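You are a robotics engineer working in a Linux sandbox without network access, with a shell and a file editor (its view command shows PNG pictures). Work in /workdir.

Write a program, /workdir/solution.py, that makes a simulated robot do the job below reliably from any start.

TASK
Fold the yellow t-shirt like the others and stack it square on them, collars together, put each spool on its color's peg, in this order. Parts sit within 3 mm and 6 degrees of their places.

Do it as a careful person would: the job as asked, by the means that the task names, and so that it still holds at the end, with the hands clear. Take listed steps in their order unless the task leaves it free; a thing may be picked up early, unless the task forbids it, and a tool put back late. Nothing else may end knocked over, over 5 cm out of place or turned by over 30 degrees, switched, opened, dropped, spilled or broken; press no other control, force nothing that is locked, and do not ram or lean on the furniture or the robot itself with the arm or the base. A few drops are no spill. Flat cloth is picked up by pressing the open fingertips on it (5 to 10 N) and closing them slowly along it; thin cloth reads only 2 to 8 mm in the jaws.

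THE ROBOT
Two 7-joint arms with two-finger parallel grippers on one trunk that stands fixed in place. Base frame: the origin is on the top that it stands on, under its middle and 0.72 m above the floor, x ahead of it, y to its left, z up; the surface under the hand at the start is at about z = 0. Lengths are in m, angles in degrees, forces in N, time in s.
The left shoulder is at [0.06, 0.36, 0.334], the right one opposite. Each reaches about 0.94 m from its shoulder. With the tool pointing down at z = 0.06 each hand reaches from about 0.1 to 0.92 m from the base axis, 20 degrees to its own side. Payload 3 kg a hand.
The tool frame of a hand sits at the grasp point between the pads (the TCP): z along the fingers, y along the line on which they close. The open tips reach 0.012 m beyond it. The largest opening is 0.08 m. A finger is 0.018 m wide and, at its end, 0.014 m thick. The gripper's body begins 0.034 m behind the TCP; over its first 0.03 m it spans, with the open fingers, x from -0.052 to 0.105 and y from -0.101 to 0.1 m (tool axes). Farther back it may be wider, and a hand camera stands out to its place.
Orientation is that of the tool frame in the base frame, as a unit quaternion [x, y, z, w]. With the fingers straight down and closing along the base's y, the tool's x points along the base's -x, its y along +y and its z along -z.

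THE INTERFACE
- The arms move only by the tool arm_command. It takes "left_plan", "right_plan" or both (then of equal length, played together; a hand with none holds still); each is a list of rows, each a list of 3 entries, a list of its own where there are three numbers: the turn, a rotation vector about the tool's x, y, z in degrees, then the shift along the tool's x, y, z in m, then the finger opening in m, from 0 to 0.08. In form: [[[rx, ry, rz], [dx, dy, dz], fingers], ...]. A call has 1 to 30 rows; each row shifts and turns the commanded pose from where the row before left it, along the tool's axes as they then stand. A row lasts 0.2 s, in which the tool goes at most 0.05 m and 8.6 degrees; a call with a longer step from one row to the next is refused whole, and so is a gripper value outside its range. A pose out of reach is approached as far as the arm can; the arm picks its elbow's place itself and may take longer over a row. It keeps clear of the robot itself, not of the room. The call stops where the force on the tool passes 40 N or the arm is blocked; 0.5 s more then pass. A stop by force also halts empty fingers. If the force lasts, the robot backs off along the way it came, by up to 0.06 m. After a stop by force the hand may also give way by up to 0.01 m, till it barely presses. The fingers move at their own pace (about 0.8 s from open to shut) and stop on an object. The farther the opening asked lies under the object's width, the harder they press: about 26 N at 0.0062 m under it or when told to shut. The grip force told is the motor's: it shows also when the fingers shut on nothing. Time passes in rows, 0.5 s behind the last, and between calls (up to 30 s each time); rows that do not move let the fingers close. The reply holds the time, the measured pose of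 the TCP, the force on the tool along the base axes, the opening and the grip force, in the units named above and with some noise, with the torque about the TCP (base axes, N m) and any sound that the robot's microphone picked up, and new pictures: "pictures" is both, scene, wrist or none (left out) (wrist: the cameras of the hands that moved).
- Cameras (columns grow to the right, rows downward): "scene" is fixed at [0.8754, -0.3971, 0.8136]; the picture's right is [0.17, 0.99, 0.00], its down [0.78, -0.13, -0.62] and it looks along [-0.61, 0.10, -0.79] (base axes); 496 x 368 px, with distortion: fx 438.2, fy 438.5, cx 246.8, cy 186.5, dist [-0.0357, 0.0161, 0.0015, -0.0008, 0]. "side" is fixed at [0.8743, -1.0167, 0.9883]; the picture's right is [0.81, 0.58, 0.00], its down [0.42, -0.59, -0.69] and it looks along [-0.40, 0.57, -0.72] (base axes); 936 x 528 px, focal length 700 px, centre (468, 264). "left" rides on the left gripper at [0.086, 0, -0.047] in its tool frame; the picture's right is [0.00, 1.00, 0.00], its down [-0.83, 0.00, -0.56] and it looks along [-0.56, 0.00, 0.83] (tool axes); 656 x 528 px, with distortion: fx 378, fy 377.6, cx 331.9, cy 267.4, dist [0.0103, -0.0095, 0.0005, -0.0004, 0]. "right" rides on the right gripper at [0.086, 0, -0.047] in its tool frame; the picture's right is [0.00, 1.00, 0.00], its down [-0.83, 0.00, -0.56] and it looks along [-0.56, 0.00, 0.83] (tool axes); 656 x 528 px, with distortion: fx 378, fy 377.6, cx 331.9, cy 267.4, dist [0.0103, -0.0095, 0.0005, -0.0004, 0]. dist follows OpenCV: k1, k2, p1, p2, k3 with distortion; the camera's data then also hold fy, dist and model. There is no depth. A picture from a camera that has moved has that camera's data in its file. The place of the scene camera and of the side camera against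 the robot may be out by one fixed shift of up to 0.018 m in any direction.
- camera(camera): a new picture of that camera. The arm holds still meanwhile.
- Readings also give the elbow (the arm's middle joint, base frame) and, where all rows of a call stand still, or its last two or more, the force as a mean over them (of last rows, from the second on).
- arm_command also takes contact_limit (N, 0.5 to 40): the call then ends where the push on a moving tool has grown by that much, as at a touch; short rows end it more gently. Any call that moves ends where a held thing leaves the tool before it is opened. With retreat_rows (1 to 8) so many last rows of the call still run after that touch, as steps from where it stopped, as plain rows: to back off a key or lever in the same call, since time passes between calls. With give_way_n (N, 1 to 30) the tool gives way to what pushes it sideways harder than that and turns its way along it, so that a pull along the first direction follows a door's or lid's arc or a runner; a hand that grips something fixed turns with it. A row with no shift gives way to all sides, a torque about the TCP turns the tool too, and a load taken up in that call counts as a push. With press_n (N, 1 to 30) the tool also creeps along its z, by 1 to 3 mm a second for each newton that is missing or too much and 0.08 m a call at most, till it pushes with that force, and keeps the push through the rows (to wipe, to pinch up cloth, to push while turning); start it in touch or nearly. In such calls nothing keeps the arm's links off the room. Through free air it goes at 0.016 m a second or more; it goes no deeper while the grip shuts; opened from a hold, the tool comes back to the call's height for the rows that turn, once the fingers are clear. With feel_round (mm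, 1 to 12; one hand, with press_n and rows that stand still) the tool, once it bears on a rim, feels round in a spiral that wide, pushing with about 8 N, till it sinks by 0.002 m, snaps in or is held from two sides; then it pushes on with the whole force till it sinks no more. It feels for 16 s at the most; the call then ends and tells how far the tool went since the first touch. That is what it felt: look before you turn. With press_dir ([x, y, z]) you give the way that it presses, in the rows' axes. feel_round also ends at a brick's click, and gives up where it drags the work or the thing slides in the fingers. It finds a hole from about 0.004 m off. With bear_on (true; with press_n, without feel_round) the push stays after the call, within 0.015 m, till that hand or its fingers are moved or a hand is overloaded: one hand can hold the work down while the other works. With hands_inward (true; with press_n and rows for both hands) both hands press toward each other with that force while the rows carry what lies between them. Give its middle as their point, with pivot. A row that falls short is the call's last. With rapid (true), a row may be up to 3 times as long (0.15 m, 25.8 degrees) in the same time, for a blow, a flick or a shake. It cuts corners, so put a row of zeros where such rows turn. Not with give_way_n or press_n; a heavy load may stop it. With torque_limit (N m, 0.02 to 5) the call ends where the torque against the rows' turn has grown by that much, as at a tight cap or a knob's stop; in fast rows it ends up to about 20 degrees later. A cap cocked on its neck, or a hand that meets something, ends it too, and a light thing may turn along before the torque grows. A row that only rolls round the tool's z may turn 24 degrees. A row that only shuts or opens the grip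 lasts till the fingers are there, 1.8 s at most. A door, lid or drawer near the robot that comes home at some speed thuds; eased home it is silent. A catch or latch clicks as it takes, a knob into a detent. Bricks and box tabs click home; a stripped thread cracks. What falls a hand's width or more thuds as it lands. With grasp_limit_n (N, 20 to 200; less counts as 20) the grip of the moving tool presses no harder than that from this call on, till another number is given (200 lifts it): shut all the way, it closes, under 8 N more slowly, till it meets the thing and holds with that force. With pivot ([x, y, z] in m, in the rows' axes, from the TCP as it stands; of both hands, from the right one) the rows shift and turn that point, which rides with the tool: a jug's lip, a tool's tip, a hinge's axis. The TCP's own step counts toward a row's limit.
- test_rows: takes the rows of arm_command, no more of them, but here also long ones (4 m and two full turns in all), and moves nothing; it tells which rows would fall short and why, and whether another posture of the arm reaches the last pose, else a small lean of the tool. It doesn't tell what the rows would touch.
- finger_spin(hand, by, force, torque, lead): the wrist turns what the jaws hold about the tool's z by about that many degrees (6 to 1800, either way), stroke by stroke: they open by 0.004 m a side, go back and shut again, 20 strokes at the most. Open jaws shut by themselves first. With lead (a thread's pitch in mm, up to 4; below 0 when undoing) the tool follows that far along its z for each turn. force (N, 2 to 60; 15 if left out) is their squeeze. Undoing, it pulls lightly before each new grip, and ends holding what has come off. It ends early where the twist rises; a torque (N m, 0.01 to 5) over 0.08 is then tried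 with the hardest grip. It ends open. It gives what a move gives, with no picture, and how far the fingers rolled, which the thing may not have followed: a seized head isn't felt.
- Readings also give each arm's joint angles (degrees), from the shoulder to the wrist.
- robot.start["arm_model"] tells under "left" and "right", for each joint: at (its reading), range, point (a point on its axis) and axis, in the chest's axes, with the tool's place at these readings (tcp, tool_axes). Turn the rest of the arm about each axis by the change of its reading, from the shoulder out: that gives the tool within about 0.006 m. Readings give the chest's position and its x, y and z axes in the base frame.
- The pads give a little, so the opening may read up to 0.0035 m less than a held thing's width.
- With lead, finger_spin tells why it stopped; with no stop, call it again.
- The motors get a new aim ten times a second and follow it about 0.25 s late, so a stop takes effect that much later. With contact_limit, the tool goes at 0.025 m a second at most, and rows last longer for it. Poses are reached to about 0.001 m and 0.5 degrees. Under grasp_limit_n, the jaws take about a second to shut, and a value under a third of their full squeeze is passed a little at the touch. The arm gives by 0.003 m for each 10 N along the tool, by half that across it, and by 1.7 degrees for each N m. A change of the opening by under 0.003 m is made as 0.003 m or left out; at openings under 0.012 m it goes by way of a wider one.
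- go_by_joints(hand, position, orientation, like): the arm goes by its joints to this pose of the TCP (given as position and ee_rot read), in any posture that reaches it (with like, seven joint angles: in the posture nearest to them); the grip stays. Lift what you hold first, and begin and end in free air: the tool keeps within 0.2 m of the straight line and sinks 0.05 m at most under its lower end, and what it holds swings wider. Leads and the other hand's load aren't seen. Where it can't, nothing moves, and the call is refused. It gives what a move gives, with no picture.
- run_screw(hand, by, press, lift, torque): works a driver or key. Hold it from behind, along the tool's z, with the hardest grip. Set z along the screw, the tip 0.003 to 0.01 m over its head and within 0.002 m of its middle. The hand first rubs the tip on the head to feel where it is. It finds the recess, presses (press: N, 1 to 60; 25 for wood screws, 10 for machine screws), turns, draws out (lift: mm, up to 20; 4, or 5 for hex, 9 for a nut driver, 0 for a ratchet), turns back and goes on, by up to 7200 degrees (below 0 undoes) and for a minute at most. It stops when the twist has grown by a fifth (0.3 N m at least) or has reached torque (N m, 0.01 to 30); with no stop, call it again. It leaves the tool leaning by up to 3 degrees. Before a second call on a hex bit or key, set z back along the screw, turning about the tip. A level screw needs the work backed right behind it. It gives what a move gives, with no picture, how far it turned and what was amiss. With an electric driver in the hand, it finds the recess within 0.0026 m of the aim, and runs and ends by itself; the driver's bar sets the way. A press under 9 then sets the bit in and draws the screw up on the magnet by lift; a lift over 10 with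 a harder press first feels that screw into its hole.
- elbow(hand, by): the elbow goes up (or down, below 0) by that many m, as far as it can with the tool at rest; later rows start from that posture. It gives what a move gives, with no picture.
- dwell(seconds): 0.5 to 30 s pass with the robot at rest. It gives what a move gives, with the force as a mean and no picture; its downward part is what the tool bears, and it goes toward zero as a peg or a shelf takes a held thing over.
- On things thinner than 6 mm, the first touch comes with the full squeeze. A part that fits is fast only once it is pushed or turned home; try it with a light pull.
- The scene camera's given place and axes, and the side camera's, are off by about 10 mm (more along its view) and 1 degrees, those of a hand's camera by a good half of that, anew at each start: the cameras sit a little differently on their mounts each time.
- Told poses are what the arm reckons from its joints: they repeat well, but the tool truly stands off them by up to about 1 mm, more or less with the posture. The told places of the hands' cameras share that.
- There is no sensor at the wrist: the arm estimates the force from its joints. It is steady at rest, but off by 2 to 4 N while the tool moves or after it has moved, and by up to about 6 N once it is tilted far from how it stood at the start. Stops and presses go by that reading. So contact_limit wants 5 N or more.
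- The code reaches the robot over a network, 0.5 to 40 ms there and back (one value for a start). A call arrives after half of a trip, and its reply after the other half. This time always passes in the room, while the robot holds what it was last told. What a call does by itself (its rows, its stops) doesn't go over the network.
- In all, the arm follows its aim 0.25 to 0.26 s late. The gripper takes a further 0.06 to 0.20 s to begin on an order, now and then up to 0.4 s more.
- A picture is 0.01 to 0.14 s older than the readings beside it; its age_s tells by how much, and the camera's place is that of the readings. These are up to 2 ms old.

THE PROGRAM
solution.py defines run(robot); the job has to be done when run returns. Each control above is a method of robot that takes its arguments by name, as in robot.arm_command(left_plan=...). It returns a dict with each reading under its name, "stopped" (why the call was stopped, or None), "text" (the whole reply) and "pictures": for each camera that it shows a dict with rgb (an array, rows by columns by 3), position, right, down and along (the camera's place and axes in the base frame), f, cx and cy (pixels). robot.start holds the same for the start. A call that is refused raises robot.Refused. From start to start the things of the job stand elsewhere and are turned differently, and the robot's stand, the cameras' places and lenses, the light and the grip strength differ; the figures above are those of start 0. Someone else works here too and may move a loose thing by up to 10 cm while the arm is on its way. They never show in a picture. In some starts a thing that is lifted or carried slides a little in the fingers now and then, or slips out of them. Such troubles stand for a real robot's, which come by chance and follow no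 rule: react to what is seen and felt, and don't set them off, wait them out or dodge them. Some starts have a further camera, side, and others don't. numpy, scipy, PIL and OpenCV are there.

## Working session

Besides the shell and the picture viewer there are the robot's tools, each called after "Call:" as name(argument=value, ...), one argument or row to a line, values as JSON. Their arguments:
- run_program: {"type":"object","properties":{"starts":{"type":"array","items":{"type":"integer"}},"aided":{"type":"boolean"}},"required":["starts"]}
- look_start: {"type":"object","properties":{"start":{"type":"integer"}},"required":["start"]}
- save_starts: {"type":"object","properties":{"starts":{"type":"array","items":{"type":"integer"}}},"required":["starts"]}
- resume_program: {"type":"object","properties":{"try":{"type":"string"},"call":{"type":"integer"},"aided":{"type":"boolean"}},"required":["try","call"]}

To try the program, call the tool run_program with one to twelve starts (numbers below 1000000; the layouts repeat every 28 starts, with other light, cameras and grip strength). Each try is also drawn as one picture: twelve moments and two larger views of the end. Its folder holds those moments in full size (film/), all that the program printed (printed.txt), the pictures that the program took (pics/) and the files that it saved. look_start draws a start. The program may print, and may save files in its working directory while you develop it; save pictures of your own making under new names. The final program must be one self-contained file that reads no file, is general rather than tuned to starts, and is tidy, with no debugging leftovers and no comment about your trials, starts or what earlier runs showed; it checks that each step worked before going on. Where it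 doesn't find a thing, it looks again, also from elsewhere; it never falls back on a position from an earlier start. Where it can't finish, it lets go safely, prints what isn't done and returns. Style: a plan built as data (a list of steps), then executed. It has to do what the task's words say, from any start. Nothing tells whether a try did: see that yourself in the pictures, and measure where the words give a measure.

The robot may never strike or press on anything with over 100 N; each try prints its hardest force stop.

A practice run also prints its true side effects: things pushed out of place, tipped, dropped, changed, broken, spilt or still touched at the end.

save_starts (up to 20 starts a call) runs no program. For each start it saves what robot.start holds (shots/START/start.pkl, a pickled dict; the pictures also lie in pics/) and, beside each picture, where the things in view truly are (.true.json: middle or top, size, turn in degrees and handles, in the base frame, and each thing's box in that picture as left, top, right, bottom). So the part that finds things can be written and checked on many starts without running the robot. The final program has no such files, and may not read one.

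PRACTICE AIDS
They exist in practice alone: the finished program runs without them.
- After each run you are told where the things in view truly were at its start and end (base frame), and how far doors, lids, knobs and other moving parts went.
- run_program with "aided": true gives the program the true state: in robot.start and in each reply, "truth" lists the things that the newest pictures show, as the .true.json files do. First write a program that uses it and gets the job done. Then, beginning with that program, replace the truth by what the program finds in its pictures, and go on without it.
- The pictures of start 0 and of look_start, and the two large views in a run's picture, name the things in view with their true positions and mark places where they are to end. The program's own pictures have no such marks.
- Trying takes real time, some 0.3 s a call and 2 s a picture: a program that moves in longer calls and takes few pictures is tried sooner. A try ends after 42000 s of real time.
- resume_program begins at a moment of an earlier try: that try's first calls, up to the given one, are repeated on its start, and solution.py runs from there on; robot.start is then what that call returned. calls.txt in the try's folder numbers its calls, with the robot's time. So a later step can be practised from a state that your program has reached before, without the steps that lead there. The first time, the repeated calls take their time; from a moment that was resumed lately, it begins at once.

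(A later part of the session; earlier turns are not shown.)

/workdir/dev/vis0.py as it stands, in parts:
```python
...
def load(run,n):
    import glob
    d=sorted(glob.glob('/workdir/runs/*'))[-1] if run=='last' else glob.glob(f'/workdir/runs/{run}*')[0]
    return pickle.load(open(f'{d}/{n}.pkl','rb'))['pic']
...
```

```bash
cd /workdir/dev; python - <<'E'
import pickle,numpy as np
np.set_printoptions(suppress=True,linewidth=200)
R=pickle.load(open('tu.pkl','rb'))
ok=lambda r: r[5]>0.9-1.0*r[4]
print('tp lost',[(r[2],round(r[4],2),round(r[5],2)) for r in R if r[0]=='tp' and not ok(r)])
F=[r for r in R if r[0]=='fp' and ok(r) and r[2]==0]
print(len(F))
for r in F[::2]: print(r[1][14:],r[3],np.round(r[4:8],3),r[8].round(3))
print([(r[1][14:],r[2],r[3],round(r[4],2),round(r[5])) for r in R if r[0]=='fn'])
E
```

```text
tp lost []
62
015_start0/v047r.pkl 0 [0.54  0.868 0.444 0.216] [ 0.301 -0.488  0.044]
015_start0/v055r.pkl 0 [0.54  0.889 0.5   0.216] [ 0.301 -0.488  0.044]
015_start13/v005r.pkl 0 [0.441 0.887 0.833 0.005] [ 0.566 -0.412  0.044]
015_start25/v040r.pkl 0 [0.56  0.87  0.444 0.081] [ 0.299 -0.478  0.044]
015_start25/v058r.pkl 0 [0.56  0.877 0.422 0.281] [ 0.299 -0.48   0.044]
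015_start5/v041r.pkl 0 [0.538 0.843 0.489 0.137] [ 0.304 -0.389  0.044]
017_start2/v051r.pkl 0.021 [0.167 0.939 0.889 0.053] [ 0.248 -0.489  0.065]
017_start2/v055r.pkl 0 [0.407 0.57  0.533 0.058] [ 0.406 -0.415  0.044]
017_start2/v059r.pkl 0.021 [0.274 0.938 0.878 0.054] [ 0.247 -0.488  0.065]
017_start2/v067r.pkl 0.021 [0.384 0.788 0.833 0.052] [ 0.247 -0.49   0.065]
017_start2/v071r.pkl 0.021 [0.154 0.935 0.933 0.053] [ 0.313 -0.49   0.065]
017_start4/v069r.pkl 0 [0.148 0.852 0.533 0.006] [ 0.413 -0.395  0.044]
019_start10/v035r.pkl 0 [0.132 0.963 0.978 0.251] [ 0.41  -0.095  0.044]
019_start10/v043r.pkl 0.021 [0.158 0.951 0.9   0.054] [ 0.244 -0.443  0.065]
019_start10/v047r.pkl 0.021 [0.379 0.866 0.778 0.053] [ 0.244 -0.442  0.065]
019_start10/v055r.pkl 0.021 [0.33  0.954 0.789 0.054] [ 0.245 -0.444  0.065]
019_start10/v065r.pkl 0.021 [0.143 0.959 0.733 0.054] [ 0.244 -0.444  0.065]
019_start19/v029r.pkl 0 [0.293 0.916 0.956 0.031] [ 0.378 -0.582  0.044]
019_start19/v033r.pkl 0 [0.13  0.945 0.989 0.031] [ 0.378 -0.581  0.044]
019_start19/v041r.pkl 0.021 [0.14  0.958 0.878 0.054] [ 0.248 -0.543  0.065]
019_start19/v051r.pkl 0.021 [0.136 0.957 0.8   0.054] [ 0.247 -0.543  0.065]
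019_start21/v048r.pkl 0.021 [0.145 0.953 0.911 0.053] [ 0.248 -0.538  0.065]
019_start21/v062r.pkl 0.021 [0.381 0.787 0.911 0.053] [ 0.247 -0.539  0.065]
019_start21/v072r.pkl 0.021 [0.38  0.832 0.844 0.053] [ 0.248 -0.539  0.065]
019_start22/v035r.pkl 0 [0.148 0.956 1.    0.245] [ 0.415 -0.095  0.044]
019_start22/v043r.pkl 0.021 [0.156 0.958 0.878 0.053] [ 0.247 -0.442  0.065]
019_start22/v047r.pkl 0.021 [0.394 0.816 0.911 0.053] [ 0.247 -0.44   0.065]
019_start27/v042r.pkl 0.021 [0.381 0.802 0.9   0.055] [ 0.248 -0.44   0.065]
019_start27/v050r.pkl 0.021 [0.268 0.942 0.9   0.053] [ 0.249 -0.437  0.065]
019_start27/v058r.pkl 0.021 [0.143 0.954 0.756 0.053] [ 0.249 -0.438  0.065]
019_start6/v062r.pkl 0.021 [0.422 0.821 0.822 0.064] [ 0.31  -0.387  0.065]
[('015_start0/v047r.pkl', 0, 0, np.float64(0.53), 20), ('015_start0/v047r.pkl', 1, 0, np.float64(0.53), 20), ('015_start0/v049r.pkl', 0, 0, np.float64(0.51), 14), ('015_start0/v049r.pkl', 1, 0, np.float64(0.51), 14), ('015_start0/v051r.pkl', 0, 0, np.float64(0.53), 28), ('015_start0/v051r.pkl', 1, 0, np.float64(0.53), 28), ('015_start0/v055r.pkl', 0, 0, np.float64(0.53), 20), ('015_start0/v055r.pkl', 1, 0, np.float64(0.53), 20), ('015_start0/v057r.pkl', 0, 0, np.float64(0.52), 14), ('015_start0/v057r.pkl', 1, 0, np.float64(0.52), 14), ('015_start5/v005r.pkl', 1, 0, np.float64(0.45), 38), ('015_start5/v005r.pkl', 1, 0, np.float64(0.4), 28), ('015_start5/v005r.pkl', 1, 0, np.float64(0.44), 36), ('017_start5/v059r.pkl', 1, 0, np.float64(0.31), 13), ('017_start5/v059r.pkl', 1, 0, np.float64(0.42), 43), ('019_start23/v058r.pkl', 1, 0, np.float64(0.61), 60), ('019_start26/v023r.pkl', 1, 0, np.float64(0.49), 51)]
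```

```bash
cd /workdir; ls; ls dev; cat mk.sh; wc -l dev/p*.py
```

```text
__pycache__
dev
mk.sh
mont.py
pics
runs
shots
solution.py
start0
truth.py
col.pkl
common.py
dbg.py
dry.py
dry2.py
e1.py
e10.py
e11.py
e12.py
e13.py
e2.py
e3.py
e4.py
e5.py
e6.py
e7.py
e8.py
e9.py
ids.py
kin.py
lib0.py
mounts.pkl
old
p1_base.py
p2_camera.py
p3_rig.py
p4_cloth.py
p5_fold.py
p6_parts.py
p7_spools.py
p8_run.py
t_a.py
t_b.py
t_c.py
t_cal.py
t_d.py
t_e.py
t_f.py
t_g.py
t_h.py
t_i.py
t_j.py
t_k.py
t_l.py
t_m.py
t_n.py
t_o.py
t_p.py
t_pk.py
t_q.py
t_r.py
t_s.py
t_t.py
t_u.py
tu.pkl
vis0.py
#!/bin/bash
# mk.sh extra... : parts + dev extras -> solution.py
cd /workdir/dev; cat p[1-8]_*.py "$@" > ../solution.py; python -m py_compile ../solution.py
   80 dev/p1_base.py
  142 dev/p2_camera.py
  102 dev/p3_rig.py
  122 dev/p4_cloth.py
  297 dev/p5_fold.py
  159 dev/p6_parts.py
  317 dev/p7_spools.py
   69 dev/p8_run.py
 1288 total
```

```bash
cd /workdir/dev; cat p1_base.py p2_camera.py p3_rig.py
```

```text
"""Fold the yellow t-shirt onto the pile, then put each spool on the peg of its colour.

Lengths are in metres and angles in degrees, in the robot's base frame.
"""
import itertools
import math
from dataclasses import dataclass, field, replace
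from typing import Callable

import cv2
import numpy as np
from scipy.ndimage import gaussian_filter1d
from scipy.optimize import least_squares, linear_sum_assignment
from scipy.spatial import KDTree
from scipy.spatial.transform import Rotation

HANDS = ("left", "right")
UP = np.array([0.0, 0.0, 1.0])
FULL_OPENING = 0.08
TIP = 0.012                                     # the fingertips' reach beyond the TCP
LENS_PLACE = np.array([0.086, 0.0, -0.047])     # the hand camera, in the tool frame
LENS_AXIS = np.array([-0.56, 0.0, 0.83])
CLOTH_HEIGHT = 0.004                            # the upper face of cloth that lies on the table


class StepFailed(Exception):
    """A step could not be completed."""


class NotSeen(StepFailed):
    """A picture does not show what was looked for."""


class Blocked(StepFailed):
    """Another attempt would be of no use while things stand as they do."""


def down(yaw=0.0, pitch=0.0, roll=0.0):
    """Fingers down, leaning by pitch toward -x and by roll toward +y, then turned by yaw."""
    lean = Rotation.from_euler("yxz", [pitch, roll, yaw], degrees=True)
    return lean * Rotation.from_quat([0, 1, 0, 0])


def heading(angle):
    """The level unit vector at this angle from the x axis."""
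    return np.array([math.cos(math.radians(angle)), math.sin(math.radians(angle)), 0.0])


def at_height(point, z):
    return np.array([point[0], point[1], z])


def distance(a, b):
    """The level distance between two points."""
    return math.hypot(a[0] - b[0], a[1] - b[1])


@dataclass
class Frame:
    """A level frame: s runs along its heading and t to the left of that."""
    origin: np.ndarray
    angle: float

    def point(self, s, t, z=0.0):
        return at_height(self.origin, z) + s * heading(self.angle) + t * heading(self.angle + 90)

    def local(self, points):
        axes = np.array([heading(self.angle)[:2], heading(self.angle + 90)[:2]])
        return (np.asarray(points)[..., :2] - self.origin[:2]) @ axes.T


@dataclass
class Pose:
    """A hand's TCP, orientation and opening; None stands for 'as it is'."""
    position: np.ndarray = None
    rotation: Rotation = None
    opening: float = None

    def completed(self, other):
        return replace(other, **{name: value for name, value in vars(self).items() if value is not None})


# ---------------------------------------------------------------- pictures

class View:
    """One picture of a hand camera, with its geometry corrected for the camera's true mount."""

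    def __init__(self, picture, hand, mount):
        self.picture, self.hand, self.rgb = picture, hand, picture["rgb"]
        told = Rotation.from_matrix(np.column_stack([picture[k] for k in ("right", "down", "along")]))
        self.position = np.asarray(picture["position"]) + told.apply(mount[:3])
        self.axes = (told * Rotation.from_rotvec(mount[3:])).as_matrix()
        self.matrix = np.array([[picture["f"], 0, picture["cx"]],
                                [0, picture.get("fy", picture["f"]), picture["cy"]], [0, 0, 1.0]])
        self.dist = np.asarray(picture.get("dist", np.zeros(5)), float)

    def remounted(self, mount):
        return View(self.picture, self.hand, mount)

    def project(self, points):
        """The pixels of points; those behind the camera or far out of its view land outside the picture."""
        local = (np.asarray(points, float) - self.position) @ self.axes
        depth = np.maximum(local[..., 2], 1e-4)
        x, y = np.clip(local[..., 0] / depth, -1.3, 1.3), np.clip(local[..., 1] / depth, -1.3, 1.3)
        k1, k2, p1, p2, k3 = self.dist
        r2 = x * x + y * y
        radial = 1 + r2 * (k1 + r2 * (k2 + r2 * k3))
        u = x * radial + 2 * p1 * x * y + p2 * (r2 + 2 * x * x)
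        v = y * radial + p1 * (r2 + 2 * y * y) + 2 * p2 * x * y
        return np.stack([u, v], -1) * np.diag(self.matrix)[:2] + self.matrix[:2, 2]

    def rays(self, pixels):
        flat = cv2.undistortPoints(np.asarray(pixels, float).reshape(-1, 1, 2), self.matrix, self.dist)[:, 0]
        return np.column_stack([flat, np.ones(len(flat))]) @ self.axes.T

    def ground(self, pixels, z):
        """Where the pixels' rays meet the level plane at height z."""
        rays = self.rays(pixels)
        return self.position + rays * ((z - self.position[2]) / rays[:, 2:])

    def clear(self):
        """The pixels that the fingers do not hide."""
        mask = np.full(self.rgb.shape[:2], 255, np.uint8)
        for side in (-1, 1):
            inner = self.hand.opening / 2 - 0.002
            corners = [(x, side * (inner + y), z) for x in (-0.011, 0.011)
                       for y, z in ((0, 0.013), (0.018, 0.013), (0, -0.012), (0.008, -0.035), (0.04, -0.035))]
            pixels = self.project(self.hand.position + self.hand.rotation.apply(corners))
            cv2.fillConvexPoly(mask, cv2.convexHull(pixels.astype(np.int32)), 0)
        return cv2.erode(mask, np.ones((13, 13), np.uint8))

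    def sample(self, points):
        """The colours at a grid of points, and which of the points are in sight."""
        pixels = self.project(points).astype(np.float32)
        return (cv2.remap(self.rgb, pixels, None, cv2.INTER_LINEAR),
                cv2.remap(self.clear(), pixels, None, cv2.INTER_LINEAR) == 255)


class Plan:
    """A view redrawn from above on the level plane at height z: rows run along x and columns along y."""

    def __init__(self, view, centre, size, z, cell=0.001):
        self.cell, self.z = cell, z
        self.corner = np.asarray(centre[:2], float) - np.asarray(size) / 2
        rows, columns = np.mgrid[:round(size[0] / cell), :round(size[1] / cell)]
        self.rgb, self.seen = view.sample(self.points(np.stack([columns, rows], -1)))
        self.hsv = cv2.cvtColor(cv2.GaussianBlur(self.rgb, (0, 0), 0.8), cv2.COLOR_RGB2HSV)

    def points(self, cells):
        """The places of cells, each given as column and row."""
        xy = self.corner + np.asarray(cells, float)[..., ::-1] * self.cell
        return np.concatenate([xy, np.full(xy.shape[:-1] + (1,), self.z)], -1)

    def cells(self, points):
        return ((np.asarray(points)[..., :2] - self.corner) / self.cell)[..., ::-1]


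def disc(radius):
    return cv2.getStructuringElement(cv2.MORPH_ELLIPSE, (2 * radius + 1, 2 * radius + 1))


def contours_of(mask):
    found = cv2.findContours(mask.astype(np.uint8), cv2.RETR_EXTERNAL, cv2.CHAIN_APPROX_NONE)[0]
    return sorted(found, key=cv2.contourArea, reverse=True)


def filled(contour, shape):
    return cv2.drawContours(np.zeros(shape[:2], np.uint8), [contour], -1, 1, -1) > 0


def is_yellow(hsv):
    return (hsv[..., 0] >= 14) & (hsv[..., 0] <= 33) & (hsv[..., 1] > 125) & (hsv[..., 2] > 55)


def weave(plan):
    """The fine texture of a plan, free of shading."""
    grey = cv2.cvtColor(plan.rgb, cv2.COLOR_RGB2GRAY).astype(np.float32)
    return cv2.GaussianBlur(grey, (0, 0), 1.0) / (cv2.GaussianBlur(grey, (0, 0), 6) + 1) - 1


def match_weave(first, second, centre, z, search):
    """Pairs of pixels, one in each view, that show the same spot of the yellow cloth."""
    plans = [Plan(view, centre, (0.5, 0.5), z) for view in (first, second)]
    half = 16
    usable = cv2.erode((plans[0].seen & plans[1].seen & is_yellow(plans[0].hsv)).astype(np.uint8),
                       np.ones((2 * half + 1,) * 2, np.uint8))
    a, b = map(weave, plans)
    margin, pairs = half + search, []
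    for row, column in itertools.product(range(margin, 500 - margin, 20), repeat=2):
        if not usable[row, column]:
            continue
        score = cv2.matchTemplate(b[row - margin:row + margin + 1, column - margin:column + margin + 1],
                                  a[row - half:row + half + 1, column - half:column + half + 1],
                                  cv2.TM_CCOEFF_NORMED)
        _, best, _, (j, i) = cv2.minMaxLoc(score)
        if best > 0.5 and 0 < i < 2 * search and 0 < j < 2 * search:
            peak = [(p - n) / (2 * (p + n - 2 * best) - 1e-9)
                    for p, n in ((score[i, j - 1], score[i, j + 1]), (score[i - 1, j], score[i + 1, j]))]
            pairs.append([(column, row), (column + j - search + peak[0], row + i - search + peak[1])])
    spots = plans[0].points(np.reshape(pairs, (-1, 2, 2)))
    return first.project(spots[:, 0]), second.project(spots[:, 1])


def fit_mount(views, centre, z):
    """The camera's shift and turn on its mount that make its views of flat cloth agree, and their misfit."""
    mount, misfit = np.zeros(6), math.inf
    for search in (32, 5):
        now = [view.remounted(mount) for view in views]
        matches = [(i, j, *match_weave(now[i], now[j], centre, z, search))
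                   for i, j in itertools.combinations(range(len(views)), 2)]
        matches = [match for match in matches if len(match[2]) >= 8]
        if len(matches) < len(views):
            return mount, math.inf

        def gaps(guess):
            trial = [view.remounted(guess) for view in views]
            apart = [(trial[i].ground(p, z) - trial[j].ground(q, z))[:, :2].ravel() for i, j, p, q in matches]
            return np.concatenate(apart + [guess * 0.02])

        fit = least_squares(gaps, mount, loss="soft_l1", f_scale=0.0005, x_scale=0.01)
        mount, misfit = fit.x, np.median(np.abs(fit.fun))
    return mount, misfit


# ---------------------------------------------------------------- motion

def tip_at(point, rotation, opening=None):
    """The pose that puts the fingertips on a point."""
    return Pose(point - rotation.apply([0, 0, TIP]), rotation, opening)


def aimed_at(point, away, rotation):
    """The pose from which the hand camera looks straight at a point from that far away."""
    return Pose(point - rotation.apply(LENS_PLACE + away * LENS_AXIS), rotation, FULL_OPENING)


def overlooking(point, height, yaw=0.0):
    """The pose that holds the hand camera that high over a point, with the fingers out of the way."""
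    rotation = down(yaw, 25)
    return Pose(at_height(point, height) - rotation.apply(LENS_PLACE), rotation, FULL_OPENING)


class Rig:
    """The two arms with their cameras. A path is a list of poses; the hands' paths are played in step."""

    ROWS_PER_CALL = 30

    def __init__(self, robot):
        self.robot, self.reply = robot, robot.start
        self.asked = dict.fromkeys(HANDS, FULL_OPENING)
        self.mounts = {hand: np.zeros(6) for hand in HANDS}

    def pose(self, hand):
        return Pose(np.array(self.reply[hand + "_position"]), Rotation.from_quat(self.reply[hand + "_ee_rot"]),
                    self.reply[hand + "_finger_gap"])

    def shifted(self, hand, shift, opening=None):
        return Pose(self.pose(hand).position + shift, opening=opening)

    def rows(self, paths, step, turn):
        """The rows of each hand, with at most that step and turn in a row."""
        now = {hand: replace(self.pose(hand), opening=self.asked[hand]) for hand in paths}
        plans = {hand: [] for hand in paths}
        for poses in itertools.zip_longest(*paths.values(), fillvalue=Pose()):
            goals = {hand: pose.completed(now[hand]) for hand, pose in zip(paths, poses)}
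            shifts = {hand: goals[hand].position - now[hand].position for hand in paths}
            turns = {hand: (now[hand].rotation.inv() * goals[hand].rotation).as_rotvec(degrees=True) for hand in paths}
            count = max(1, *(math.ceil(max(np.linalg.norm(shifts[hand]) / step, np.linalg.norm(turns[hand]) / turn))
                             for hand in paths))
            for hand, index in itertools.product(paths, range(count)):
                facing = now[hand].rotation * Rotation.from_rotvec(turns[hand] * index / count, degrees=True)
                opening = np.interp(index + 1, [0, count], [now[hand].opening, goals[hand].opening])
                plans[hand].append([(turns[hand] / count).tolist(), facing.inv().apply(shifts[hand] / count).tolist(),
                                    float(np.clip(opening, 0, FULL_OPENING))])
            now = goals
        return plans

    def attempt(self, paths, step=0.045, **options):
        """Follow the paths; returns why the arms ended early, or None."""
        plans = self.rows(paths, step, turn=8.0)
        for first in range(0, max(map(len, plans.values())), self.ROWS_PER_CALL):
            part = {hand: rows[first:first + self.ROWS_PER_CALL] for hand, rows in plans.items()}
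            self.reply = self.robot.arm_command(**{hand + "_plan": rows for hand, rows in part.items()}, **options)
            self.asked.update({hand: rows[-1][2] for hand, rows in part.items()})
            if self.reply["stopped"]:
                return self.reply["stopped"]
            if "out of reach" in self.reply["text"]:
                return "a pose is out of reach"
        return None

    def move(self, paths, step=0.045, **options):
        trouble = self.attempt(paths, step, **options)
        if trouble:
            raise StepFailed(trouble)

    def unwind(self, hand, pose):
        """Go to a pose by the joints, in the posture nearest to the one that the arm began in."""
        self.reply = self.robot.go_by_joints(hand=hand, position=pose.position.tolist(), orientation=pose.rotation.as_quat().tolist(),
                                             like=list(self.robot.start[hand + "_joint angles"]))

    def can_follow(self, paths):
        plans = self.rows(paths, step=0.3, turn=45.0)
        reply = self.robot.test_rows(**{hand + "_plan": rows for hand, rows in plans.items()})
        return "fall short" not in reply["text"]

    def look(self, hand):
        self.reply = self.robot.dwell(seconds=0.5)
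        return View(self.robot.camera(camera=hand)["pictures"][hand], self.pose(hand), self.mounts[hand])

    def search(self, hand, poses, find):
        """Look from one pose after another till find makes something of the view."""
        for pose in poses:
            self.attempt({hand: [pose]})
            try:
                return find(self.look(hand))
            except NotSeen as error:
                missing = error
        raise missing


def lookouts(point, height):
    """Poses to look at a point from: straight over it first, then from higher up and from round about."""
    shifts = [(0, 0, 0), (0.03, 0, 0.08), (0.04, 0.1, 0.08), (0.04, -0.1, 0.08), (0.12, 0, 0.05)]
    return [overlooking(point + shift, height + shift[2]) for shift in np.array(shifts)]
```

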